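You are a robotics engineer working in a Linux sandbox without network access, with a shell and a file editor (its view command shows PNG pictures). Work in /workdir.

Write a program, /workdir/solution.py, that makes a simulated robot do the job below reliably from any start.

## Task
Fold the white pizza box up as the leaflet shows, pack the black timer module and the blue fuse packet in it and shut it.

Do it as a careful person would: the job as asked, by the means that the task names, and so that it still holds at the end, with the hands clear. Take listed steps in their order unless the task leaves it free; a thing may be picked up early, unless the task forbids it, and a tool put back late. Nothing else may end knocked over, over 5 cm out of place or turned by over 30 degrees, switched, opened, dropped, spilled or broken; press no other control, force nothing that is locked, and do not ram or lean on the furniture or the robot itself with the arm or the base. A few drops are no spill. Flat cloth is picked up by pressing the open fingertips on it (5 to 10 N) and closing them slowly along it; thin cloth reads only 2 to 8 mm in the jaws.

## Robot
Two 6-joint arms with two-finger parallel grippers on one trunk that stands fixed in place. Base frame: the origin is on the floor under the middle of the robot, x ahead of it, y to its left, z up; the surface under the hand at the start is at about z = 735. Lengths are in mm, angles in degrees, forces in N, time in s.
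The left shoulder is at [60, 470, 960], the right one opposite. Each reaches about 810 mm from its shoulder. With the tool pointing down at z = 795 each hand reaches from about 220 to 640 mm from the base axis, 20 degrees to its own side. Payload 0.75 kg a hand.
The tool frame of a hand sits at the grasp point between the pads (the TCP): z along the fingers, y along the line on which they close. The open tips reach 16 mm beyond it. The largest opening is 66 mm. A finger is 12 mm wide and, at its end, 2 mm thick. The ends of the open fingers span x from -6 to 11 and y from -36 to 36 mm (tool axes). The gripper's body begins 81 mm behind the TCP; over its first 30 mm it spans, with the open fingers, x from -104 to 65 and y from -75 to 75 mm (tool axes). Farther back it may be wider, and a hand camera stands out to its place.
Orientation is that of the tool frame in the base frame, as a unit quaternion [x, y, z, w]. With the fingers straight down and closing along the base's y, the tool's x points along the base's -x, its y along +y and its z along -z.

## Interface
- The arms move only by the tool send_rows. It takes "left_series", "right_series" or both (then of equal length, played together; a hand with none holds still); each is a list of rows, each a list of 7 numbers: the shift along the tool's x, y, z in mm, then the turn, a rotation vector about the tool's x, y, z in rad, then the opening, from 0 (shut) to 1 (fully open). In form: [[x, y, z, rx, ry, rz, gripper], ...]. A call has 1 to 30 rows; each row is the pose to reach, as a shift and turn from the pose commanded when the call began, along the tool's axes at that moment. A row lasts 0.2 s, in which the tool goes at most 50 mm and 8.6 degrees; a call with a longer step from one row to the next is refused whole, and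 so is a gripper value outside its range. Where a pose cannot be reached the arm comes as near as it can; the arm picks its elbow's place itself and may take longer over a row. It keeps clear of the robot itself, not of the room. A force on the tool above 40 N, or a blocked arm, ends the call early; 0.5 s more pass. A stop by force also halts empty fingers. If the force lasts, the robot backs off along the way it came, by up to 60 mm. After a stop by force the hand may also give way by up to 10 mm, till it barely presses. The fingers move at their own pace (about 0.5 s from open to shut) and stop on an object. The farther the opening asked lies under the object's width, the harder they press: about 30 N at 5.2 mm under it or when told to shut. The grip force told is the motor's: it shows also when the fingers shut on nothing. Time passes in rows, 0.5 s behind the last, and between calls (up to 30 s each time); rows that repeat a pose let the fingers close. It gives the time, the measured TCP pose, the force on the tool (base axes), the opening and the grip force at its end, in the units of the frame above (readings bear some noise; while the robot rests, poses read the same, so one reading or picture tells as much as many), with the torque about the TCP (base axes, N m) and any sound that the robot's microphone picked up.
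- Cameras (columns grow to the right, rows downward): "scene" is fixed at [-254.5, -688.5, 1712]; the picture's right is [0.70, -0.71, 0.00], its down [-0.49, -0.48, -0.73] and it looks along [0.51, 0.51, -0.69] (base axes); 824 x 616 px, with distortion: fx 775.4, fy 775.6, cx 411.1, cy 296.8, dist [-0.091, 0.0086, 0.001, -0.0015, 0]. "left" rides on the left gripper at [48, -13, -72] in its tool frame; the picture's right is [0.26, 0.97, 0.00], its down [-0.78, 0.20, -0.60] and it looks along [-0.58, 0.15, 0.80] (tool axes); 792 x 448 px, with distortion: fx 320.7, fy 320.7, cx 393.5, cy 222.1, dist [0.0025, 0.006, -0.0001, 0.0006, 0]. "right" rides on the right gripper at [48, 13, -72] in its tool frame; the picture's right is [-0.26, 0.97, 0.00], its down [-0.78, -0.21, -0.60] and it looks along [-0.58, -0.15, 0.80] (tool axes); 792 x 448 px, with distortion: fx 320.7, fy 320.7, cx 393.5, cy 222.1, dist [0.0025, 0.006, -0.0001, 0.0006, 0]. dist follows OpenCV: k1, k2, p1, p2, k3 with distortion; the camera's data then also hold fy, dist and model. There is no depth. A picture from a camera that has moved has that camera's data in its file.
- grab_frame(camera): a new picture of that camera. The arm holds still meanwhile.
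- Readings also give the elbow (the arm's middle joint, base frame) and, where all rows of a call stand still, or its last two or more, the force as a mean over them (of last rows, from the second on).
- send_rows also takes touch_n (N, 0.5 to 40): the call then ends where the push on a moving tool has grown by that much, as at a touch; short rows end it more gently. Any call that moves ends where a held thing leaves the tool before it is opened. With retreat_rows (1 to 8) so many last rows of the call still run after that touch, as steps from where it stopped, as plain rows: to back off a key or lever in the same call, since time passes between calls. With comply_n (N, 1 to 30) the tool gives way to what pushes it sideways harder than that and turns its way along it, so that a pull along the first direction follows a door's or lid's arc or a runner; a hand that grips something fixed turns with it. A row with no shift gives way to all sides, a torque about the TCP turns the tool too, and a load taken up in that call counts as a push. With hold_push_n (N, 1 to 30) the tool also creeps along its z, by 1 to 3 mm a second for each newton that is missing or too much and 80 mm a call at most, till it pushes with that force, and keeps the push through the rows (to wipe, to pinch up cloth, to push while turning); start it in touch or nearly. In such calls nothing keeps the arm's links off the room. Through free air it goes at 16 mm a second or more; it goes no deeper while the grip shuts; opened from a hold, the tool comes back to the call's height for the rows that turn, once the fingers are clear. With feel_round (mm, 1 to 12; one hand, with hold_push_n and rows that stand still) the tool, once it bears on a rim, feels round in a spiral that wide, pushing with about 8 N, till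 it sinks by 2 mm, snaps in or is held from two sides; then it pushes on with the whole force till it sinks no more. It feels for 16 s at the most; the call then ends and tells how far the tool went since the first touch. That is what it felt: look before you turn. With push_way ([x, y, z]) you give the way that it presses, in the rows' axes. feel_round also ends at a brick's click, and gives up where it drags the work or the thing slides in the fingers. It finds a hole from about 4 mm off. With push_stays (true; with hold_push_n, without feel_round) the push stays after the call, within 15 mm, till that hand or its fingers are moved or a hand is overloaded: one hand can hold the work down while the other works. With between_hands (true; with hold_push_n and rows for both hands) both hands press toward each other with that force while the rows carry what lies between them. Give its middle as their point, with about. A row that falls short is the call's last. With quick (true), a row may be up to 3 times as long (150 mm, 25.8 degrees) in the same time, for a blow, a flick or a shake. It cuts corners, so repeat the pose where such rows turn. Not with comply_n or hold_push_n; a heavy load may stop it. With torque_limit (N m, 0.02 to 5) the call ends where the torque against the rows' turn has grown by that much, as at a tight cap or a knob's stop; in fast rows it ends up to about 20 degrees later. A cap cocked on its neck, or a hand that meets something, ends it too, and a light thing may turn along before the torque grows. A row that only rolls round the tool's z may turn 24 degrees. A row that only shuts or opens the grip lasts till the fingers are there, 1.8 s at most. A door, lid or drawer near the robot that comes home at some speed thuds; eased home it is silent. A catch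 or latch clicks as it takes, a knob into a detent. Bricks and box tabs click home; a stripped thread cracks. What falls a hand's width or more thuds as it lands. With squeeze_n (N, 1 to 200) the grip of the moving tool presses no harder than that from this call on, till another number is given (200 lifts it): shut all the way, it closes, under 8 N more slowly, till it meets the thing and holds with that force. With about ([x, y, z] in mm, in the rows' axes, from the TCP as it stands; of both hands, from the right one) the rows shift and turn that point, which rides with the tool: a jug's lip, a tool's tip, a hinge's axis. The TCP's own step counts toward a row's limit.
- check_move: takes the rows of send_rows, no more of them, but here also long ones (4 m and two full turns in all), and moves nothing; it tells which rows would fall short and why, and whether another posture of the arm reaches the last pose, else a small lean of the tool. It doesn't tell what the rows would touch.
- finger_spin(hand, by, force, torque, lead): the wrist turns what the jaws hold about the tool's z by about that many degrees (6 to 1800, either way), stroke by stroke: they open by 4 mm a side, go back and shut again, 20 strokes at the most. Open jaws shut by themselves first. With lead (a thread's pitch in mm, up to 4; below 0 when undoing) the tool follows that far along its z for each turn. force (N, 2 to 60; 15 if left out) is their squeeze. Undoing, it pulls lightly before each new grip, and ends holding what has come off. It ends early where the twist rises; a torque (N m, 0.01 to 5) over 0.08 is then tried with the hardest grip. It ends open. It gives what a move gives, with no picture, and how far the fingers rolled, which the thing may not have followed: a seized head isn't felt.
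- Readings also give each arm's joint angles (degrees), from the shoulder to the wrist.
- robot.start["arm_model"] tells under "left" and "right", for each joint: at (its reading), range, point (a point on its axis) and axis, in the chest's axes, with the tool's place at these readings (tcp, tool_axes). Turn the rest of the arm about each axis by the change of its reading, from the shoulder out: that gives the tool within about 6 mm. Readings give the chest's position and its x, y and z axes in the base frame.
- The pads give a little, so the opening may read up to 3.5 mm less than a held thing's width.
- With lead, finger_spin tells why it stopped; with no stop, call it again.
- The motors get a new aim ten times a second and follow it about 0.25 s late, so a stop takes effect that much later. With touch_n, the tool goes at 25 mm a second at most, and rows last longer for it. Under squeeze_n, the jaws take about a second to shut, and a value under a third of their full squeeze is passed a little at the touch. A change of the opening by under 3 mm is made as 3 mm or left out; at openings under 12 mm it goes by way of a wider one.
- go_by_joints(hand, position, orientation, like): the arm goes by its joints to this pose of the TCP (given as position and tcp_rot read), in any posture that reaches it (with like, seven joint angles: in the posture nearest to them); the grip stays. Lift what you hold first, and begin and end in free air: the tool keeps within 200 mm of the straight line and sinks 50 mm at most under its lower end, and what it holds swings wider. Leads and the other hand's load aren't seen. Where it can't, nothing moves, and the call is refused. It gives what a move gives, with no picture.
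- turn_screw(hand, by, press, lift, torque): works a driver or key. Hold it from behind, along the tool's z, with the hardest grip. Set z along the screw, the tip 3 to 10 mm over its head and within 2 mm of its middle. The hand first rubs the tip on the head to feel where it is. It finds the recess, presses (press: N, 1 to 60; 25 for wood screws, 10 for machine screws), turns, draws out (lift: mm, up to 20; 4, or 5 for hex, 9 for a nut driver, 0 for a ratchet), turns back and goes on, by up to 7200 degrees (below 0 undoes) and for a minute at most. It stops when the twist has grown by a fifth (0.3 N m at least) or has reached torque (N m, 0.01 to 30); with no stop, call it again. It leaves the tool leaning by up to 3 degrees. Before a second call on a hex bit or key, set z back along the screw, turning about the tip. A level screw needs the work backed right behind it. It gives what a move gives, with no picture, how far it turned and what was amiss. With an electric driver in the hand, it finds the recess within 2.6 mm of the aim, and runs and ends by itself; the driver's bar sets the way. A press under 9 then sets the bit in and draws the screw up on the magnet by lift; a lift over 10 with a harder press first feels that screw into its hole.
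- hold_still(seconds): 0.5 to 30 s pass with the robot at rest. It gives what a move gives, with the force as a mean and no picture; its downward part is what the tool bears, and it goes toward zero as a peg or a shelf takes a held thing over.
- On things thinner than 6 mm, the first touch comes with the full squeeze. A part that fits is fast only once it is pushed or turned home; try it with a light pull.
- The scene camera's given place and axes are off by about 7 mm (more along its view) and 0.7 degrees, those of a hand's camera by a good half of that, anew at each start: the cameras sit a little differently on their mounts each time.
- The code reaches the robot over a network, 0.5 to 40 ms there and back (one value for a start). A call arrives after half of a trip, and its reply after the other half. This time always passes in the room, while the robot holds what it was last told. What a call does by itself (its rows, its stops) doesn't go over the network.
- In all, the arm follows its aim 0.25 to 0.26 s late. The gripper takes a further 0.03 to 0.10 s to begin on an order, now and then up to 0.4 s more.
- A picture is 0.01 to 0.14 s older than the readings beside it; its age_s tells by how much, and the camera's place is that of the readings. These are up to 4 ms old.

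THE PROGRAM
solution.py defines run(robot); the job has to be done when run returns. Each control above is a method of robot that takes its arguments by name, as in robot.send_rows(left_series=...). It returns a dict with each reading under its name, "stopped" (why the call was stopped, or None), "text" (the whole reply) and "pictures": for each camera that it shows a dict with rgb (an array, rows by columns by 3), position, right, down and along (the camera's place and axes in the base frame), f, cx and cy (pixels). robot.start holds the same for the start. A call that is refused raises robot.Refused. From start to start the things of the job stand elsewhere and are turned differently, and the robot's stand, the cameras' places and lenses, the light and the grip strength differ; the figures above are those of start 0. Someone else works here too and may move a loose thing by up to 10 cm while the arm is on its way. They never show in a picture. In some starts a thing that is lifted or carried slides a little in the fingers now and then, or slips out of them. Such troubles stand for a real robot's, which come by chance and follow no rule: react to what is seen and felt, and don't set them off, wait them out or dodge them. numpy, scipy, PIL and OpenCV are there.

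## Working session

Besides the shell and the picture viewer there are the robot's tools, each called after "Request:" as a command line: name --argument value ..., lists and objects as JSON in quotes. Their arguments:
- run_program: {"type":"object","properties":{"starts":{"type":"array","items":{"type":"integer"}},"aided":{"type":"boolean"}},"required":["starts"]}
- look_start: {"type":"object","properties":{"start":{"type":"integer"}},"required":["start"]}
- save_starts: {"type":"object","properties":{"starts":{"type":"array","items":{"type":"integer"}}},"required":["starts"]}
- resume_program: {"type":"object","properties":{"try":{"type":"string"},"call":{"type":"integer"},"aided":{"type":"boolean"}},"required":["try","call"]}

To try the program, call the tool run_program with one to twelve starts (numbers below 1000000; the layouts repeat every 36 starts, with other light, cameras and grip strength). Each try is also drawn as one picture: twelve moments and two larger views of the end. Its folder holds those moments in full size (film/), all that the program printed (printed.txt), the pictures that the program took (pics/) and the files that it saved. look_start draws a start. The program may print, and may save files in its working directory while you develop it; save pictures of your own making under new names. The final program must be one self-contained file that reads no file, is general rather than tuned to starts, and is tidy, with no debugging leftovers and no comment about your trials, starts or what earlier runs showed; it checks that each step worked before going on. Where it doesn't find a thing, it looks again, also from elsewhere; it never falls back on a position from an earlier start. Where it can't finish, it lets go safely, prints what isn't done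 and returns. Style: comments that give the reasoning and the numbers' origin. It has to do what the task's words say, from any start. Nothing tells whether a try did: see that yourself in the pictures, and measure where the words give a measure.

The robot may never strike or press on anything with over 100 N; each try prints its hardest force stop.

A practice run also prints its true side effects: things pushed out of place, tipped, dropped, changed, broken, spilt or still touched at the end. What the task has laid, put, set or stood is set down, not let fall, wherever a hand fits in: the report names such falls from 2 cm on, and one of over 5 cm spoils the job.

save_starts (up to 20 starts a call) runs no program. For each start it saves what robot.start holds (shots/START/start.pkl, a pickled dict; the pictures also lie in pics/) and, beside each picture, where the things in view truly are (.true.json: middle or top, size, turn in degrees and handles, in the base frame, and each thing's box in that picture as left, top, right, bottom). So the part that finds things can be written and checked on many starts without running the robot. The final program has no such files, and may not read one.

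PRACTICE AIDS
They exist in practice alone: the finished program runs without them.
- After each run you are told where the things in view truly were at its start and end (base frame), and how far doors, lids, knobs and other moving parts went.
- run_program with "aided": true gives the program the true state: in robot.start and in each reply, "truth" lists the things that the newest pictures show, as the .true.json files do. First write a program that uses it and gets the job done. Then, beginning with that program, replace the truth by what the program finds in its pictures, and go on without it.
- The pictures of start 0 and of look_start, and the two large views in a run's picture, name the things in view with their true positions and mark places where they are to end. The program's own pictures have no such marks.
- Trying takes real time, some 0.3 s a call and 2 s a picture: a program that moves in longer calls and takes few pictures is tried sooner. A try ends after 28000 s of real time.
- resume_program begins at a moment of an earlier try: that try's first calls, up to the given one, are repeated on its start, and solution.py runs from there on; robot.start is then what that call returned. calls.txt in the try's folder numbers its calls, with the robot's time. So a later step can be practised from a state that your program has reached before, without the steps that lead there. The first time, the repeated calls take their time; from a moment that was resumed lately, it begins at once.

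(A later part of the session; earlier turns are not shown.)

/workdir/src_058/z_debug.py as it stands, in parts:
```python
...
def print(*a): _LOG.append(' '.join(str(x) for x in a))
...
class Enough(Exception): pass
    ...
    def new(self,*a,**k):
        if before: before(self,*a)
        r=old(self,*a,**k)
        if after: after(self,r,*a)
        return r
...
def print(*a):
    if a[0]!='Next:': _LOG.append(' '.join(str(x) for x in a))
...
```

```bash
cd /workdir; sed -n 318,450p src/g_steps.py; cat src/j_job.py
```

```text
            # The outer finger lies 10 mm lower than the inner one and has to stay off the table.
            point = bent.on('inner', u, -152.3, -1)[0]
            point += np.clip(point[2] - TABLE - 12.5, 0, 11) * (V * sind(14) - Z * cosd(14))
        tilt = np.interp(a, [90, 180, 200, 225, 250], [35, 20, 8, -2, -3])
        width = np.interp(a, [45, 90, 150, 180], [14, 66, 66, 46]) if a < 190 else (box.local(point)[1] + 64) / cosd(tilt)
        load = R[:, 2] * min(np.interp(a, [85, 100], [2.5, 6]), (a - start) / 10) + V * np.interp(a, [190, 250], [0, 6])
        return Pose(point, leaning(V, tilt, sign * V) @ Ry(skew), finger(sign, width + 3 * (a < 150)), width, load)

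    def ridge(self, box, u, tilt, sign, skew):
        """The shut fingers on an end of the wall's top, leaning in along it."""
        way = -np.sign(u) * box.U
        return Pose(box.at(u, -55.5, 49), leaning(way, tilt, sign * way) @ Ry(skew))

    def team(self, box):
        box = box.but(place=(0, 0, 0))
        ways = {(u, tilt, sign, skew): abs(tilt - 25) / 5 + abs(skew) / 5
                for u, tilt, sign, skew in product((-72, 72), (25, 35), (1, -1), (0, 10, -10))}
        team = Team(self.work(box), self.holds(box), Strokes(ways, lambda *way: [self.ridge(box, *way)], box.standing()))
        team.gaps[1] = team.work.gaps_to(team.helps[1], slice(-1, None))    # it comes only at the end
        return team

    def loose(self):
        return tuple(self.result)

    def run(self):
        arm, helper, V = self.arm, self.helper, self.box.V
        self.engage(self.at(self.start(self.box)).slack(Z * 30 - V * 20))
        start = self.start(self.box)
        self.line_up(self.at(start).slack(Z * 12 * (start > 90) - V * 16))
        Path(arm).to(self.at(start), 3).through(map(self.at, steps(start, 270, 6))).play()
        Path(arm).through([self.at(270).but(width=0.)]).wait(5).play()
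        for _ in range(3):
            if arm.width > 12:
                self.bot.hold(2)
        Path(arm).wait(2).play(squeeze_n=16)
        # The tabs click in only if the wall is pressed down while the pinching fingers slide down it.
        ridge = self.ridge(self.box, *self.helps[1])
        back, side = -ridge.R[:, 2], self.box.U * np.sign(self.helps[1][0])
        path = Path(helper).relax().by(Z * 70).over(ridge.slack(side * 20 + V * 90 + Z * 40), 80)
        path.to(ridge.slack(back * 30)).to(ridge.slack(Z * 6)).play()
        helper.settle()
        self.bot.heard, pinch = '', Pose(arm.point(), arm.goal.R)
        Path(helper).to(ridge.but(load=-Z * 20), 5).wait(1).play()
        for force in (8, 14, 20, 26):
            Path(arm).to(pinch.but(load=-Z * force), 2).wait(3).play()
            if self.bot.heard.count('click') >= 2:
                break
        Path(arm).to(Pose(arm.point(), pinch.R), 3).by(0, 3, width=40).wait(1).play(squeeze_n=200)
        Path(helper).relax().by(back * 40).play()
        Path(arm).by(Z * 60).play()


class Raise(Step):
    """Swing the back wall and the lid up, leading them by the flap's outer face.

    The fingertip sticks to the card and would buckle the lid if it crept toward the crease, so
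    it runs on a spiral that widens by 2.5 mm.
    """
    name, top, result = 'back', 100., {'back': 45., 'lid': 4.}
    spots = [(u, v) for v in (0, 15) for u in (0, -30, 30)]

    def done(self, box):
        return box.total('back', 'lid') >= 33

    def stages(self, box):
        return np.linspace(box.angle['back'], self.top, 6)

    def bent(self, box, a):
        return box.but({'back': min(a, 90), 'lid': box.angle['lid'] + max(a - 90, 0)})

    def pose(self, box, a, sign, skew):
        raised = self.bent(box, a)
        _, along, n = raised.on('lid', 0, 0)[1].T
        point = raised.on('flap', 0, 225.7, -1)[0] + along * np.interp(a, [0, 90], [1, 3.5])
        R = leaning(-box.V, np.interp(a, [0, 30, 70], [38, 30, 18]), sign * box.V) @ Ry(skew)
        return Pose(point, R, finger(sign), OPEN, n * np.interp(a - box.angle['back'], [0, 15], [0, 1.8]))

    def run(self):
        V = self.box.V
        # The flap overhangs the fingertip's place by 17 mm, and by 26 mm if it lies flat.
        self.engage(self.at(self.box.angle['back']).slack(V * 35 + Z * 55))
        start = self.box.angle['back']
        self.line_up(self.at(start).slack(V * 30))
        Path(self.arm).to(self.at(start), 5).through(map(self.at, steps(start, self.top, 4))).play()
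        self.bot.hold(8)
        self.leave(Path(self.arm).through(self.at(a).slack() for a in steps(self.top, 36, 8)).by(V * 12).by(Z * 70))


class Pack(Step):
    """The right hand takes one of the goods across its width and sets it down in its half of the box.

    The places leave 12 mm or more to where the wings and the flap come down.
    """
    result, packed, alarmed, LEANS = {}, False, False, (0, 15, -15, 28, -28)

    def __init__(self, good, u):
        self.good, self.name, self.u = good, good.name, u

    def done(self, box):
        return self.packed

    def grip(self, foot, yaw, lean, width=0.):
        return Pose(foot + 4 * Z, Rz(yaw) @ frame(-Z, Y) @ Ry(lean), TIP, width)

    def team(self, box):
        box = box.but(place=(0, 0, 0))
        ways = {(yaw, lean): abs(lean) / 4 for yaw, lean in product(range(0, 360, 90), self.LEANS)}
        return Team(Strokes(ways, lambda *way: [self.grip(box.at(self.u, 9, CARD), *way)], box.standing()), hands=('right',))

    def stroke(self, count, first, last, lean):
        """From where the good lies to its place, no higher than it must be to pass what stands in its way."""
        foot, spot, card = self.good.foot, self.box.at(self.u, 9, CARD), self.box.standing()
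        poses = []
        for t in np.linspace(0, 1, count):
            point = foot + (spot - foot) * t
            away = np.maximum(norm(card[:, :2] - point[:2], axis=1) - 52, 0)
            point[2] = max(TABLE + 36, (card[:, 2] + 11 - away).max())
            poses.append(self.grip(point, first + (last - first) * t, lean))
        return [self.grip(foot, first, lean), *poses, self.grip(spot, last, lean)]

    def reach(self):
        """Hover over the good till its own camera shows it right under the fingers. Returns the way to carry it."""
        arm, good, eyes = self.arm, self.good, self.eyes
        for _ in range(3):
            square = (self.box.place[2] - good.yaw + 45) % 90 - 45
            ways = {(first, first + square + turn, lean): abs(lean) / 4 + abs(square + turn) / 60 for first, turn, lean
                    in product((good.yaw, good.yaw + 180), range(-180, 181, 90), self.LEANS)}
            team = Team(Strokes(ways, lambda *way: self.stroke(6, *way), self.box.standing()), hands=('right',))
            score, _, (first, last, lean), _ = team.choose(eyes.room, (0, 0, 0))
            if score < -15:
                break
            foot, yaw, grip = good.foot, good.yaw, self.grip(good.foot, first, lean, OPEN)
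            self.bot.travel({arm: grip.slack(-80 * grip.R[:, 2])}, eyes.headroom())


# ---------------------------------------------------------------- the job
def leaflet(box):
    """The stages of the job in the leaflet's order. Within a stage the first step that is missing comes next."""
    near, far = '-+' if cosd(box.place[2]) > 0 else '+-'
    s = {'-': -1, '+': 1}
    return [
        [Lift('side' + near, 'side' + far), Lift('side' + far, 'side' + near),
         *(Fold('side' + tag, [(-u * s[tag], v) for v in (0, 35, -35) for u in (15, 35)], 148, 78, 86.) for tag in (near, far))],
        [Ear('front', far), Ear('front', near)],
        [Ear('back', near), Ear('back', far)],
        [Tip('front', (0, -88)), Roll()],
        # The flap is left springy, at about 55 degrees: its push on the front wall is what keeps the lid shut.
        [Tip('flap', (0, 238)), Fold('flap', [(0, 140), (0, 125), (-40, 130), (40, 130)], 97, 42, 54.)],
        [*(Tip('wing' + tag, (106 * s[tag], 175), 0) for tag in (near, far)),
         *(Fold('wing' + tag, [(-u * s[tag], v) for u, v in ((20, 140), (10, 160), (-10, 130), (45, 135))], 161, 88, 97.)
           for tag in (far, near))],
        # What is already folded is checked once more, since it cannot be mended with the lid up.
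        [Roll(), Ear('back', near), Ear('back', far), Raise()],
        [Pack(good, u) for good, u in zip(goods(), (-33, 39))],
        [Raise(), Shut()]]


class Job:
    def __init__(self, robot):
        self.bot = Bot(robot)
        self.eyes = Eyes(self.bot)
        self.stages = leaflet(self.eyes.box)

    def attempt(self, action, *arguments):
        """Do something, and get the hands out of it if it goes wrong."""
        try:
            action(*arguments)
            return True
        except Exception as trouble:
            print('That went wrong:', trouble)
            self.let_go()
            return False

    def let_go(self):
        """Open the fingers of the hands that are down at the work and draw them back, or else straight up one by one."""
        for arms, back in ((self.bot.arms, 30), (self.bot.arms[:1], 0), (self.bot.arms[1:], 0), (self.bot.arms[:1], 0)):
            paths = [Path(arm).by(0, 4, width=min(arm.width + 14, OPEN)) for arm in arms if arm.point()[2] < TABLE + 130]
            with suppress(Trouble):
                self.bot.play([path.by(-path.end.R[:, 2] * back).by(Z * 50) for path in paths], squeeze_n=200)
                if back:
                    return

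    def look(self, result=()):
        """Each look is from somewhere else and covers 35 degrees either way. The later ones allow for a box that was spun round."""
        turns = 0, 0, 0, 65, -65, 0, 130, -130, 180
        if not any(self.attempt(self.eyes.look, dict(result), i % 5, turn) for i, turn in enumerate(turns)):
            raise Trouble('the box was not found again')

    def move_box(self, coming):
        """Bring the box to a place that suits the coming steps, in as few strokes as the arms allow."""
        eyes = self.eyes
        goal, promised = best_place(eyes.room, eyes.box, coming)
        for _ in range(12):
            off = norm(difference(PLACES[goal], eyes.box.place) * SLIDE_MM)
            if off < 8 or off < 35 and coming[0].plan(eyes)[0] > min(promised - 3, 6) and eyes.lies_well():
                return
            before, route = routes(eyes.room, eyes.box)[1], [goal]
            while before[route[-1]] >= 0:
                route.append(before[route[-1]])
            kind, moves = Draw if has_handle(eyes.box) else Slide, []
            route = [i for i in route if norm(difference(PLACES[i], eyes.box.place) * SLIDE_MM) < kind.longest] or [route[-1]]
            for target in dict.fromkeys(route[int(part * (len(route) - 1))] for part in (0, .3, .5, .7, .85)):
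                moves.append(kind(eyes.room, eyes.box, difference(PLACES[target], eyes.box.place)))
                if moves[-1].score > 4:
                    break
            move = max(moves, key=lambda m: m.score)
            if move.score < -10:
                return
            self.attempt(move.perform, eyes)
            self.look()

    def finish(self, stage, later):
        eyes, placed = self.eyes, False
        while missing := [step for step in stage if not step.done(eyes.box)]:
            step = missing[0]
            score, *plan = step.plan(eyes)
            if not placed and (score < 3 or not eyes.lies_well()):
                self.move_box(missing + later)
                placed = True
                continue
            step.tries, placed = step.tries + 1, False
            if step.tries > 7:
                raise Trouble(f'the step "{step}" did not work')
            if score > -15:
                print('Next:', step)
                self.attempt(step.perform, eyes, *plan)
                self.look(step.result)

    def work(self):
        self.eyes.calibrate()
        self.look()
        self.stages = leaflet(self.eyes.box)
        while len(self.stages) > 1:
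            self.finish(self.stages[0], sum(self.stages[1:], []))
            del self.stages[0]
        self.finish(self.stages[0], [])
        # The lid has to stay shut by itself.
        self.bot.hold(10)
        self.look()
        self.finish(self.stages[0], [])

    def missing(self):
        return dict.fromkeys(str(step) for stage in self.stages for step in stage if not step.done(self.eyes.box))


def run(robot):
    job = Job(robot)
    try:
        job.work()
        print('The box is folded, packed and shut.')
    except Exception as trouble:
        job.let_go()
        print(f'Stopped, since {trouble}. Not done: {", ".join(job.missing()) or "the last check"}.')
```

```bash
cd /workdir; diff src_058/g_steps.py src/g_steps.py; cat src/b_arm.py
```

```text
81c81
<     def engage(self, hover):
---
>     def engage(self, hover, aside=0.):
83c83
<         self.bot.travel({self.arm: hover, self.helper: self.hold_pose().slack(Z * 22)}, self.eyes.headroom())
---
>         self.bot.travel({self.arm: hover, self.helper: self.hold_pose().slack(Z * 22 + aside)}, self.eyes.headroom())
397c397,398
<         self.engage(self.at(self.box.angle['back']).slack(V * 22 + Z * 55))
---
>         # The flap overhangs the fingertip's place by 17 mm, and by 26 mm if it lies flat.
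>         self.engage(self.at(self.box.angle['back']).slack(V * 35 + Z * 55))
399,400c400,401
<         self.line_up(self.at(start).slack(V * 16))
<         Path(self.arm).to(self.at(start), 3).through(map(self.at, steps(start, self.top, 4))).play()
---
>         self.line_up(self.at(start).slack(V * 30))
>         Path(self.arm).to(self.at(start), 5).through(map(self.at, steps(start, self.top, 4))).play()
529c530,531
<     the box's back corner: one finger lies on the lid, the other backs the back wall.
---
>     the box's back corner: one finger lies on the lid, the other backs the back wall. The first
>     slides down to its place while the lid is upright, since it sticks once the crease pushes back.
545c547
<         point, R = bent.on('lid', 0, 104.7 + np.interp(a, [80, 140, 146, 149], [100, 104, 54, 43.5]), -1)
---
>         point, R = bent.on('lid', 0, 104.7 + np.interp(a, [80, 92], [100, 43.5]), -1)
548,550c550,551
<         # The second finger comes down 5 mm behind the corner, and only then closes in on the wall.
<         width, tilt = np.interp(a, [149, 150], [60, 54]), np.interp(a, [100, 135, 146, 149, 165, 181], [30, 22, 22, 40, 33, 31])
<         force = min(np.interp(a, [90, 140, 149], [2, 2.8, 4.5]), (a - self.start(box)) / 20)
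---
>         tilt = np.interp(a, [100, 149, 165, 181], [30, 40, 33, 31])
>         force = min(np.interp(a, [80, 149], [2, 4.5]), (a - self.start(box)) / 20)
552c553
<         return Pose(point, leaning(-V, tilt, sign * V) @ Ry(skew), finger(-sign, width + 2), width, load)
---
>         return Pose(point, leaning(-V, tilt, sign * V) @ Ry(skew), finger(-sign, 56), 54., load)
555,557c556,561
<         """On the front wall the fingertips' end is kept level: a corner would dig into a crease and stick there."""
<         R = leaning(box.V, 45, sign * box.V) @ Ry(skew)
<         return Pose(box.at(0, v, h), frame(R[:, 2], sign * Z) if h == WALL else R)
---
>         return Pose(box.at(0, v, h), leaning(box.V, 45, sign * box.V) @ Ry(skew))
> 
>     def straddle(self, box, sign, skew):
>         """One pad on the front wall's inner edge, 9 mm from its end, and the other finger just outside
>         the wall. A fingertip pressed on the wall's thin top could dig in and stick."""
>         return self.tucker(box, -53.4, WALL, sign, skew).but(at=finger(sign, 27) - 9 * Z, width=27.)
561,563c565,569
<         lead = Strokes(SKEWS, lambda *way: [self.pose(box, a, *way) for a in (self.start(box), 135, 146, 150, 156, 166)], NOTHING)
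<         spots = (-57, WALL), (-57, WALL), (-57, WALL), (-92, 100), (-47, 68), (-51, 50)
<         return Team(lead, Strokes(SKEWS, lambda *way: [self.tucker(box, *spot, *way) for spot in spots], NOTHING))
---
>         stages, spots = np.maximum((0, 92, 150, 150, 156, 166), self.start(box)), ((-95, 95), (-47, 68), (-51, 50))
> 
>         def helping(*way):
>             return [self.straddle(box, *way)] * 3 + [self.tucker(box, *spot, *way) for spot in spots]
>         return Team(Strokes(SKEWS, lambda *way: [self.pose(box, a, *way) for a in stages], NOTHING), Strokes(SKEWS, helping, NOTHING))
566c572
<         return self.tucker(self.box, -57, WALL, *self.helps[0])
---
>         return self.straddle(self.box, *self.helps[0])
591c597,599
<         Path(helper).relax().by(Z * 7, 2).wait(1).by(Z * 40 - V * 38).to(self.on_flap(150, 15).slack(Z * 6 - V * 10)).play()
---
>         if self.steer({arm: self.at(150)}, 3, 3) > 6:
>             raise Trouble('the lid did not come down')
>         Path(helper).relax().by(Z * 3, 1).by(Z * 47 - V * 47, 4).to(self.on_flap(150, 15).slack(Z * 6 - V * 10), 3).play()
605c613
<         self.engage(self.at(start).slack(V * (45 if 70 < start < 160 else 22) + Z * 20))
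---
>         self.engage(self.at(start).slack(V * (45 if 70 < start < 160 else 22) + Z * 20), -V * 9)
609c617,618
<             Path(arm).through(map(self.at, (*steps(start, 140, 4), *steps(140, 146, 1), *steps(146, 150, .7)))).play()
---
>             stages = *range(36, 80, 4), *range(80, 92, 2), *range(92, 150, 4)
>             Path(arm).through(self.at(a) for a in stages if a > start).play()


# ---------------------------------------------------------------- the arms
# Link lengths and joint ranges are those of robot.start["arm_model"]; its third joint is fixed.
SHOULDER = {'left': np.array([60., 470, 960]), 'right': np.array([60., -470, 960])}
SIGN = {'left': -1, 'right': 1}
UPPER_ARM, FOREARM, HAND = np.array([59.5, 0, 300]), 300., 200.
LIMITS = np.array([[-170, -100, 6, -170, 0, -170], [170, 68, 174, 170, 120, 170]])
REACH = 588.    # shoulder to wrist; nearer to the full 605 the arm can no longer press
# The hand cameras' places and axes in the tool frame, as the pictures' own data give them.
MOUNT = {'left': (np.array([48.15, -12.8, -72.4]), rmat([-31.17, -24.01, 72.39])),
         'right': (np.array([48.2, 12.83, -73.5]), rmat([-25.67, -33.43, 100.87]))}
GIVE = np.array([.8, .25, .3, 1., .8, 3.])    # degrees that each joint yields per N m
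OPEN = 66.
AMPLE = 25.    # more room than this is no better


def finger(side, width=OPEN):
    """Middle of the end of a finger's inner face, in the tool frame."""
    return np.array([3.25, side * width / 2, 15.9])


TIP = finger(0)


def low_corner(R):
    """Where the shut fingertips, 10 by 3 mm at their end, touch a level surface."""
    corners = TIP + np.array([[x, y, 0] for x in (-5, 5) for y in (-1.5, 1.5)])
    height = corners @ R[2]
    return corners[height < height.min() + .2].mean(0)


def chain(hand, q):
    """Tool position and axes for six joint angles, and each joint's axis and a point on it."""
    s, shoulder = SIGN[hand], SHOULDER[hand]
    waist, lift, bend, roll, pitch, spin = rmat(np.array([s * Z, Y, Y, s * Z, Y, s * Z]) * q[:, None])
    elbow = shoulder + waist @ lift @ UPPER_ARM
    fore = waist @ lift @ bend
    wrist = elbow + FOREARM * fore[:, 2]
    R = fore @ roll @ pitch @ spin
    axes = np.array([s * Z, waist[:, 1], waist[:, 1], s * fore[:, 2], (fore @ roll)[:, 1], s * R[:, 2]])
    return wrist + HAND * R[:, 2], R, axes, np.array([shoulder, shoulder, elbow, wrist, wrist, wrist])


def solve(hand, p, R):
    """Elbow-up joint angles for any array of tool poses, and the reach that each needs."""
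    d = p - HAND * R[..., 2] - SHOULDER[hand]
    reach, upper, kink = norm(d, axis=-1), norm(UPPER_ARM), atand(UPPER_ARM[0], UPPER_ARM[2])
    span = np.clip(reach, 50, upper + FOREARM - .5)
    waist = atand(d[..., 1], d[..., 0])
    lift = atand(np.hypot(d[..., 0], d[..., 1]), d[..., 2]) - kink
    lift -= np.degrees(np.arccos((upper ** 2 + span ** 2 - FOREARM ** 2) / (2 * upper * span)))
    bend = 180 + kink - np.degrees(np.arccos((upper ** 2 + FOREARM ** 2 - span ** 2) / (2 * upper * FOREARM)))
    cw, sw, cp, sp = (f(a)[..., None] for a in (waist, lift + bend) for f in (cosd, sind))
    out = cw * R[..., 0, :] + sw * R[..., 1, :]
    mx, my, mz = cp * out - sp * R[..., 2, :], cw * R[..., 1, :] - sw * R[..., 0, :], sp * out + cp * R[..., 2, :]
    roll, spin = atand(my[..., 2], mx[..., 2]), atand(mz[..., 1], -mz[..., 0])
    pitch = np.degrees(np.arccos(np.clip(mz[..., 2], -1, 1)))
    s = SIGN[hand]
    return np.stack([s * waist, lift, bend, s * roll, pitch, s * spin], -1), reach


def joint_room(hand, p, R):
    """How far, in mm or degrees, each of an array of strokes stays inside reach and joint ranges,
    less a little for a wrist that has to turn far."""
    q, reach = solve(hand, p, R)
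    q = np.unwrap(q, period=360, axis=-2)
    room = np.minimum(REACH - reach, np.minimum(q - LIMITS[0], LIMITS[1] - q).min(-1) - 8).min(-1)
    return np.minimum(room, AMPLE) - (np.abs(q[..., 3]) / 20 + np.abs(q[..., 5]) / 50).mean(-1)


# Balls (x, y, z, radius; tool frame) that cover the gripper's rail, motor, camera and wrist,
# and one finger, whose y counts from its inner face.
BODY = np.array([(x, y, -93, 20) for x in (-17, 17) for y in (-58, -29, 0, 29, 58)] + [
    (-82, 0, -120, 30), (-45, 0, -130, 22), (50, 0, -77, 22), (0, 0, -130, 30), (0, 0, -168, 32), (0, 0, -200, 36)], float)
FINGER = np.array([(0, 12, -55, 24), (1, 6, -28, 16), (2, 3, -8, 11)], float)


def hand_balls(p, R, width):
    fingers = FINGER + [0, width / 2, 0, 0]
    balls = np.vstack([BODY, fingers, fingers * [1, -1, 1, 1]])
    balls[:, :3] = p + balls[:, :3] @ R.T
    return balls


def gaps(A, B):
    """Least distance between each of the sets of balls A and each of the sets B."""
    b = B.reshape(-1, 4)
    return np.array([((cdist(a[:, :3], b[:, :3]) - a[:, 3:]).min(0) - b[:, 3]).reshape(B.shape[:2]).min(1, initial=99) for a in A])


class Pose:
    """Put the tool's point `at` on `point`, with these axes and this opening, and push with `load`."""

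    def __init__(self, point, R, at=TIP, width=0., load=np.zeros(3)):
        self.point, self.R, self.at, self.width, self.load = point, R, at, width, load
        self.p = point - R @ at

    def but(self, shift=0., **changes):
        given = dict(point=self.point + shift, R=self.R, at=self.at, width=self.width, load=self.load)
        return Pose(**{**given, **changes})

    def slack(self, shift=0., **changes):
        return self.but(shift, load=np.zeros(3), **changes)

    def balls(self):
        return hand_balls(self.p, self.R, self.width)


class Arm:
    """One arm, commanded in true poses.

    The readings are off by fixed errors, held in `cal`: six joint offsets, the camera mount's shift
    and turn, and the shoulder's shift and tilt.
    """

    def __init__(self, bot, hand):
        self.bot, self.hand, self.cal = bot, hand, np.zeros(17)
        self.forget()

    def read(self, name):
        return np.array(self.bot.reply[f'{self.hand}_{name}'], float)

    @property
    def q(self):
        return np.delete(self.read('joint angles'), 2)

    @property
    def width(self):
        return float(self.read('grip_width'))

    def tool(self, q=None, cal=None):
        """True position and axes of the tool at these joint readings."""
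        q, cal = self.q if q is None else q, self.cal if cal is None else cal
        p, R = chain(self.hand, q + cal[:6])[:2]
        tilt, shoulder = rmat([*cal[15:], 0]), SHOULDER[self.hand]
        return shoulder + cal[12:15] + tilt @ (p - shoulder), tilt @ R

    def camera(self, q=None, cal=None):
        cal = self.cal if cal is None else cal
        (p, R), (place, axes) = self.tool(q, cal), MOUNT[self.hand]
        return p + R @ (place + cal[6:9]), R @ rmat(cal[9:12]) @ axes

    def balls(self, poses):
        """For each pose, balls that cover the hand and the front half of the forearm."""
        out = []
        for pose in poses:
            elbow, wrist = chain(self.hand, self.joints_for(pose))[3][2:4]
            out.append(np.vstack([pose.balls(), [[*(wrist + (elbow - wrist) * t), 36] for t in (.15, .3, .45)]]))
        return np.array(out)

    def point(self, at=TIP):
        p, R = self.tool()
        return p + R @ at

    def short(self):
        return norm(self.point(self.goal.at) - self.goal.point)

    def joints_for(self, pose, like=None):
        tilt, shoulder = rmat([*self.cal[15:], 0]), SHOULDER[self.hand]
        q = solve(self.hand, shoulder + tilt.T @ (pose.p - self.cal[12:15] - shoulder), tilt.T @ pose.R)[0] - self.cal[:6]
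        if like is None:
            return q
        wrists = like + wrap(np.array([q, q * [1, 1, 1, 1, -1, 1] + [0, 0, 0, 180, -2 * self.cal[4], 180]]) - like)
        return wrists[np.abs(wrists - like).sum(1).argmin()]

    def aim(self, q, pose):
        """Joint aims that bring the soft arm to q under its weight and load, and each joint's friction lag.

        The factors are degrees per metre of lever, fitted to the readings of moves through free air.
        """
        p, R, axes, points = chain(self.hand, q)

        def lever(x):
            return np.cross(axes, (x - points) / 1000)
        elbow, wrist, hand = (-lever(x)[:, 2] for x in (points[2], points[3], points[3] + R @ [-25, 0, 100]))
        sag = elbow * [0, 1.44, 0, 0, 0, 0] + wrist * [0, -.2, 1.05, 0, 0, 0] + hand * [0, 2, 1, 6.2, 3.3, 0]
        lag = np.array([.25, .18 + 1.15 * abs(hand[1]), .5, .16, .18, .33])
        return q - sag + GIVE * (lever(p + R @ pose.at) @ pose.load), lag

    def forget(self):
        """Take the arm's present pose as its goal."""
        self.goal = Pose(self.point(), self.tool()[1], TIP, self.width)
        self.last_aim = self.aim(self.q, self.goal)[0]
        self.heading, self.trim = np.zeros(6), np.zeros(6)
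        self.sent = chain(self.hand, self.last_aim)[:2]

    def commands(self, poses):
        """The poses to command, in the frame of the readings; each joint is led by its friction lag."""
        out, q = [(*self.sent, self.goal.width)], self.q
        for pose in poses:
            q = self.joints_for(pose, q)
            aim, lag = self.aim(q, pose)
            self.heading = np.clip(self.heading + (aim - self.last_aim) / .08, -1, 1)
            self.last_aim, self.goal = aim, pose
            out.append((*chain(self.hand, aim + lag * self.heading + self.trim)[:2], pose.width))
        return out

    def rows(self, commands):
        (p0, R0), self.sent = self.sent, commands[-1][:2]
        return [[*(R0.T @ (p - p0)).tolist(), *np.radians(rvec(R0.T @ R)).tolist(), float(np.clip(width / OPEN, 0, 1))]
                for p, R, width in commands]

    def settle(self):
        """Nudge the joints that friction has left short, till the point is within 1 mm of its goal.
        More than 12 N is not friction but something in the way."""
        for _ in range(3):
            if self.short() < 1 or norm(self.read('ft_force')) > 12:
                return
            error = self.joints_for(self.goal, self.q) - self.q
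            off = np.abs(error) > .09
            self.trim += np.where(off & (np.sign(error) * self.heading > .9), np.clip(error, -.5, .5), 0)
            self.heading = np.where(off, np.sign(error), self.heading)
            Path(self).wait(1).play()

    def pinch(self, pose, squeeze):
        Path(self).through([pose]).wait(2).play(squeeze_n=squeeze)
        if self.width < .7:    # card reads 1.5 mm or more
            raise Trouble('there is no card between the fingers')


class Path(list):
    """Poses for one arm, one for each row of 0.2 s."""

    def __init__(self, arm):
        super().__init__()
        self.arm = arm

    @property
    def end(self):
        return self[-1] if self else self.arm.goal

    def through(self, poses):
        self.extend(poses)
        return self

    def wait(self, rows):
        return self.through([self.end] * rows)

    def to(self, pose, rows=None):
        """Straight to a pose, by default at 25 mm and 5.5 degrees a row."""
        start = self.end
        a, turn = start.p + start.R @ pose.at, rvec(start.R.T @ pose.R)
        rows = rows or 1 + int(max(norm(pose.point - a) / 25, norm(turn) / 5.5))
        return self.through(Pose(a + (pose.point - a) * t, start.R @ rmat(turn * t), pose.at, pose.width,
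                                 start.load + (pose.load - start.load) * t) for t in np.arange(1, rows + 1) / rows)

    def by(self, shift, rows=None, **changes):
        return self.to(self.end.slack(shift, **changes), rows)

    def relax(self):
        return self.by(0, 2)

    def over(self, pose, height):
        """Up to `height`, across by the joints, and down. The wrist turns at the end of the way that is
        nearer to the arm's own side, where it has room."""
        arm = self.arm
        arm.trim[:] = 0
        a, b = (x.slack(Z * max(0, TABLE + height - (x.p + x.R @ TIP)[2])) for x in (self.end, pose))
        if a.p[2] > self.end.p[2] + 1:
            self.to(a)
        q0, q1 = arm.q, arm.joints_for(b)
        for passed in (*self[::4], a):    # the wrist may have turned far on the path so far
            q0 = arm.joints_for(passed, q0)
        early = (a.p[1] - b.p[1]) * SIGN[arm.hand] < 0
        rows = 1 + int(max(norm(b.p - a.p) / 36, np.abs(q1 - q0)[3:].max() / 5.5))
        for t in np.arange(1, rows + 1) / rows:
            wrist = min(1, t / .75) if early else max(0, (t - .25) / .75)
            p, R = arm.tool(q0 + (q1 - q0) * np.repeat([t, wrist], 3))
            self.append(Pose(p + Z * max(0, a.p[2] + (b.p[2] - a.p[2]) * t - p[2]), R, np.zeros(3), pose.width))
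        return self.to(pose.slack())

    def play(self, *others, **options):
        self.arm.bot.play([path for path in (self, *others) if path], **options)


class Bot:
    ROWS = 30    # the most that one call takes

    def __init__(self, robot):
        self.robot, self.reply, self.heard = robot, dict(robot.start), ''
        self.arms = self.left, self.right = Arm(self, 'left'), Arm(self, 'right')
        self.restate()

    def other(self, arm):
        return self.right if arm is self.left else self.left

    def call(self, control, **arguments):
        try:
            reply = getattr(self.robot, control)(**arguments)
        except self.robot.Refused as refusal:
            raise Trouble(f'{control} was refused: {refusal}')
        self.reply.update(reply)
        self.heard += str(reply.get('heard', ''))
        return reply

    def hold(self, seconds):
        self.call('hold_still', seconds=seconds)

    def restate(self):
        """Rows count from the commanded pose, which is unknown at the start and after a stop, so set it anew.
        A stop meanwhile resets both arms again."""
        for _ in range(4):
            stopped = False
            for arm in self.arms:
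                try:
                    stopped |= bool(self.call('go_by_joints', hand=arm.hand, position=arm.sent[0].tolist(),
                                              orientation=Rotation.from_matrix(arm.sent[1]).as_quat().tolist(),
                                              like=np.insert(arm.q, 2, 0).tolist()).get('stopped'))
                except Trouble:
                    arm.sent = arm.read('position'), Rotation.from_quat(arm.read('tcp_rot')).as_matrix()
            if not stopped:
                return

    def spacing(self, paths):
        """Distance between the arms for each pose of the left one and each of the right one."""
        own = {path.arm: path for path in paths}
        return gaps(*(arm.balls([arm.goal, *own.get(arm, ())]) for arm in self.arms))

    def routes(self, goals, height):
        """Ways for arms to their goals, the quickest first, each with the room that it has to spare.
        One arm may wait for the other, or both may go round by their own sides."""
        for wide in (0, 60, 130):
            paths = [Path(arm) for arm in self.arms]
            for arm, path in zip(self.arms, paths):
                if arm in goals and wide:
                    side, lift = -SIGN[arm.hand] * wide * Y, max(0, TABLE + height - path.end.point[2])
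                    path.by(Z * lift).by(side).over(goals[arm].slack(side + Z * max(0, TABLE + height - goals[arm].point[2])), height)
                if arm in goals:
                    path.over(goals[arm], height)
            spacing, rows = self.spacing(paths), np.arange(sum(map(len, paths)) + 1)
            for waits in ((0, 0), (7, 0), (0, 7), (len(paths[1]), 0), (0, len(paths[0]))):
                least = spacing[tuple(np.clip(rows - wait, 0, len(path)) for wait, path in zip(waits, paths))].min()
                yield (least - min(20, spacing[0, 0] - 1, spacing[-1, -1] - 1),
                       [Path(path.arm).wait(wait).through(path).wait(1) for wait, path in zip(waits, paths) if path])

    def travel(self, goals, height):
        """Take arms to their goals in free air, 20 mm apart if they can: the robot's own check lets the hands touch."""
        options = []
        for spare, paths in self.routes(goals, height):
            options.append((spare, paths))
            if spare > 0:
                break
        self.play(max(options, key=lambda option: option[0])[1])
        if any(arm.short() > 10 for arm in goals):
            self.restate()

    def keep_apart(self, paths):
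        """The hands themselves touch when the balls that cover them are 2 mm apart or less."""
        spacing = self.spacing(paths)
        return spacing[tuple(np.minimum(np.arange(max(spacing.shape)), n - 1) for n in spacing.shape)].min() >= min(3, spacing[0, 0] - 1)

    def play(self, paths, laden=False, **options):
        """Play paths together, with rows split where they would exceed the robot's 50 mm or 8.6 degrees."""
        if not self.keep_apart(paths):
            raise Trouble('the arms would touch')
        length = max(map(len, paths), default=0)
        coarse = {path.arm: path.arm.commands(path.wait(length - len(path))) for path in paths}
        fine = {arm: [] for arm in coarse}
        for i in range(length):
            moves = {arm: (c[i + 1][0] - c[i][0], rvec(c[i][1].T @ c[i + 1][1])) for arm, c in coarse.items()}
            parts = 1 + int(max(max(norm(shift) / 46, norm(turn) / 8) for shift, turn in moves.values()))
            for arm, (shift, turn) in moves.items():
                (p, R, _), width = coarse[arm][i], coarse[arm][i + 1][2]
                fine[arm] += [(p + shift * t, R @ rmat(turn * t), width) for t in np.arange(1, parts + 1) / parts]
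        done, length = 0, max(map(len, fine.values()), default=0)
        while done < length:
            series = {f'{arm.hand}_series': arm.rows(commands[done:done + self.ROWS]) for arm, commands in fine.items()}
            reply = self.call('send_rows', **series, **options)
            faults = [text for key, text in reply.items() if 'out of reach' in key or key == 'stopped' and text]
            if not faults:
                done += self.ROWS
            elif len(faults) == 1 and 'left the tool' in faults[0] and not laden:
                # Card that slides off a finger stops the call too, which matters only to a laden hand.
                done += min(int(re.search(r'row (\d+)', faults[0])[1]), length - done)
                for arm, commands in fine.items():
                    arm.sent = commands[done - 1][:2]
                self.restate()
            else:
                for arm in self.arms:
                    arm.forget()
                self.restate()
                raise Trouble(faults[0])
```

```bash
cd /workdir; ls runs/064_start152 runs/064_start152/film runs/064_start152/pics; grep -n "WALL\b" src/c_box.py; cat src/c_box.py
```

```text
runs/064_start152:
calls.txt
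film
film.png
log.txt
pics
printed.txt
rec.pkl
solution.py
state.pkl

runs/064_start152/film:
00_1245s.png
01_1245s.png
02_1245s.png
03_1245s.png
04_1245s.png
05_1245s.png
06_1281s.png
07_1281s.png
08_1281s.png
09_1281s.png
10_1281s.png
11_1281s.png

runs/064_start152/pics:
612_left.json
612_left.png
613_right.json
613_right.png
615_right.json
615_right.png
617_left.json
617_left.png
36:WALL = 46.    # height of the rolled front wall


# ---------------------------------------------------------------- the box
def both_halves(points):
    return points + [(-u, v) for u, v in points[::-1]]


# The flat blank in (u, v), measured in close pictures. For each panel: the panel that it hangs on,
# the middle of that crease, the direction from the crease to the free edge, and the outline.
CARD = 3.
PANELS = {
    'base': (None, (0, 0), (0, 0), both_halves([(91.5, -61.5), (91.5, 61.5)])),
    'front': ('base', (0, -61.5), (0, -1), both_halves([(92.8, -104.5), (92.8, -61.5)])),
    'top': ('front', (0, -104.5), (0, -1), both_halves([(88.9, -111.3), (88.9, -104.5)])),
    'inner': ('top', (0, -111.3), (0, -1), both_halves(
        [(33, -152.3), (34, -155.3), (67, -155.3), (68, -152.3), (85.4, -152.3), (88.5, -111.3)])),
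    'back': ('base', (0, 61.5), (0, 1), both_halves([(91.45, 61.5), (91.45, 104.7)])),
    'lid': ('back', (0, 104.7), (0, 1), both_halves([(87.9, 104.7), (87.9, 217.7)])),
    'flap': ('lid', (0, 217.7), (0, 1), both_halves([(82.3, 217.7), (70.8, 252.2)]))}
PANELS.update({
    name + tag: (parent, (s * crease[0], crease[1]), (s * way[0], way[1]), [(s * u, v) for u, v in outline][::s])
    for s, tag in ((-1, '-'), (1, '+')) for name, parent, crease, way, outline in (
        ('side', 'base', (91.5, 0), (1, 0), [(91.5, -58.4), (134.3, -58.4), (134.3, 58.4), (91.5, 58.4)]),
        ('front ear', 'side' + tag, (113.3, -58.2), (0, -1),
         [(94.5, -114.1), (122.3, -114.1), (132.2, -94), (132.2, -58.2), (94.5, -58.2)]),
        ('back ear', 'side' + tag, (113.3, 58.2), (0, 1),
         [(94.5, 58.2), (132.3, 58.2), (132.3, 88.5), (122.5, 108.4), (94.5, 108.4)]),
        ('wing', 'lid', (86.9, 173), (1, 0),
         [(86.9, 110.3), (94, 111.5), (100.6, 116.2), (109.3, 126.3), (116.3, 137.9), (121.9, 149.5),
          (121.9, 197.3), (86.9, 211.2)]))})
SLOTS = [[(u, -52.8), (u + 36.6, -52.8), (u + 36.6, -57.45), (u, -57.45)] for u in (-68.5, 31.9)]
NAMES = list(PANELS)
PARENT = [NAMES.index(parent) if parent else -1 for parent, *_ in PANELS.values()]
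CREASE = np.array([[*panel[1], 0.] for panel in PANELS.values()])
AXIS = np.array([[way[1], -way[0], 0.] for _, _, way, _ in PANELS.values()])
WALL = 46.    # height of the rolled front wall
ROLLED = {'front': 89., 'top': 83., 'inner': 96.}    # its creases once the tabs are in the slots
SHUT = {'back': 87., 'lid': 94., 'flap': 86.}    # the lid's once the flap is tucked in behind it


def family(i):
    """A panel and all those that it hangs on."""
    return [i] + family(PARENT[i]) if i >= 0 else []


CARRIES = np.array([[j in family(i) for i in range(len(NAMES))] for j in range(len(NAMES))])


def covers(name, point, margin=0.):
    return cv2.pointPolygonTest(np.float32(PANELS[name][3]), (float(point[0]), float(point[1])), True) > -margin


def panel_points():
    """Points about 10 mm apart all over the card, and the panel of each."""
    found = []
    for i, name in enumerate(NAMES):
        low, high = np.min(PANELS[name][3], 0), np.max(PANELS[name][3], 0)
        grid = product(*(np.linspace(a, b, int((b - a) / 11) + 2) for a, b in zip(low, high)))
        found += [(u, v, 0, i) for u, v in grid if covers(name, (u, v), 2)]
    return np.array(found)[:, :3], np.array(found)[:, 3].astype(int)


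POINTS, POINT_PANEL = panel_points()


class Box:
    """Where the base lies (x, y, yaw) and how far each crease is folded."""

    def __init__(self, place=(0, 0, 0), angles=()):
        self.place = np.array(place, float)
        self.angle = {**dict.fromkeys(NAMES, 0.), **dict(angles)}
        self.R, self.origin = Rz(self.place[2]), np.array([*self.place[:2], 0])
        self.U, self.V = self.R.T[:2]

    def but(self, angles=(), place=None):
        return Box(self.place if place is None else place, {**self.angle, **dict(angles)})

    def total(self, *names):
        return sum(self.angle[name] for name in names)

    @property
    def rolled(self):
        """Let go without being latched, the front wall springs back to about 52 degrees."""
        return self.angle['front'] > 78 and self.total(*ROLLED) > 240

    @property
    def shut(self):
        """Let go without being tucked in, back wall and lid spring back to about 50 degrees each."""
        return self.rolled and self.angle['back'] > 72 and self.total('back', 'lid') > 160

    def locked(self):
        """The angles that the latched front wall and the tucked flap leave no choice in."""
        walls = {name + tag: 89.5 for name in ('side', 'front ear') for tag in '-+'}
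        return {**ROLLED, **walls, **{name: SHUT[name] for name in ('back', 'flap') if self.shut}} if self.rolled else {}

    def at(self, u, v, h=0.):
        return self.origin + self.R @ [u, v, TABLE + h]

    def local(self, point):
        return (point - self.at(0, 0)) @ self.R

    def placed(self, pose):
        """A pose worked out for a box at the origin, carried over to this one."""
        return pose.but(point=self.origin + self.R @ pose.point, R=self.R @ pose.R, load=self.R @ pose.load)

    def frames(self):
        """For every panel the turn and shift that take (u, v, 0) of the blank to its middle plane."""
        R, t = rmat(AXIS * np.array([self.angle[name] for name in NAMES])[:, None]), np.zeros((len(NAMES), 3))
        R[0], t[0] = self.R, self.at(0, 0, CARD / 2)
        for i, parent in list(enumerate(PARENT))[1:]:
            R[i] = R[parent] @ R[i]
            t[i] = t[parent] + (R[parent] - R[i]) @ CREASE[i]
        return R, t

    def on(self, name, u, v, side=0):
        """A point of a panel, on its inner face (side 1) or outer face (-1), and the panel's axes."""
        R, t = (part[NAMES.index(name)] for part in self.frames())
        return t + R @ [u, v, side * CARD / 2], R

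    def crease(self, name):
        """Middle of a crease, the way its panel points when unfolded, and the panel's depth."""
        parent, crease, way, outline = PANELS[name]
        point, R = self.on(parent, *crease)
        return point, R @ [*way, 0], ((np.array(outline) - crease) @ way).max()

    def points(self):
        R, t = self.frames()
        return t[POINT_PANEL] + np.einsum('nij,nj->ni', R[POINT_PANEL], POINTS)

    def rim(self):
        """The corners of all panels, and points 15 mm apart at most between them."""
        rings = (t + np.array(PANELS[name][3]) @ R[:, :2].T for name, R, t in zip(NAMES, *self.frames()))
        return np.vstack([np.linspace(a, b, int(norm(b - a) / 15) + 1, False)
                          for ring in rings for a, b in zip(ring, np.roll(ring, -1, 0))])

    def standing(self):
        """Small balls that cover whatever stands up from the table."""
        points = self.points()
        return np.insert(points[points[:, 2] > TABLE + 8], 3, 3., axis=1)
```

```bash
cd /workdir; python3 -c "
from PIL import Image
a=Image.open('runs/064_start152/pics/615_right.png');b=Image.open('runs/064_start152/pics/617_left.png');c=Image.open('runs/064_start152/film/11_1281s.png')
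print(c.size)
o=Image.new('RGB',(1584,448+c.size[1]));o.paste(a,(0,0));o.paste(b,(792,0));o.paste(c,(0,448));o.save('tmp/o.png')"
```

```text
(640, 400)
```

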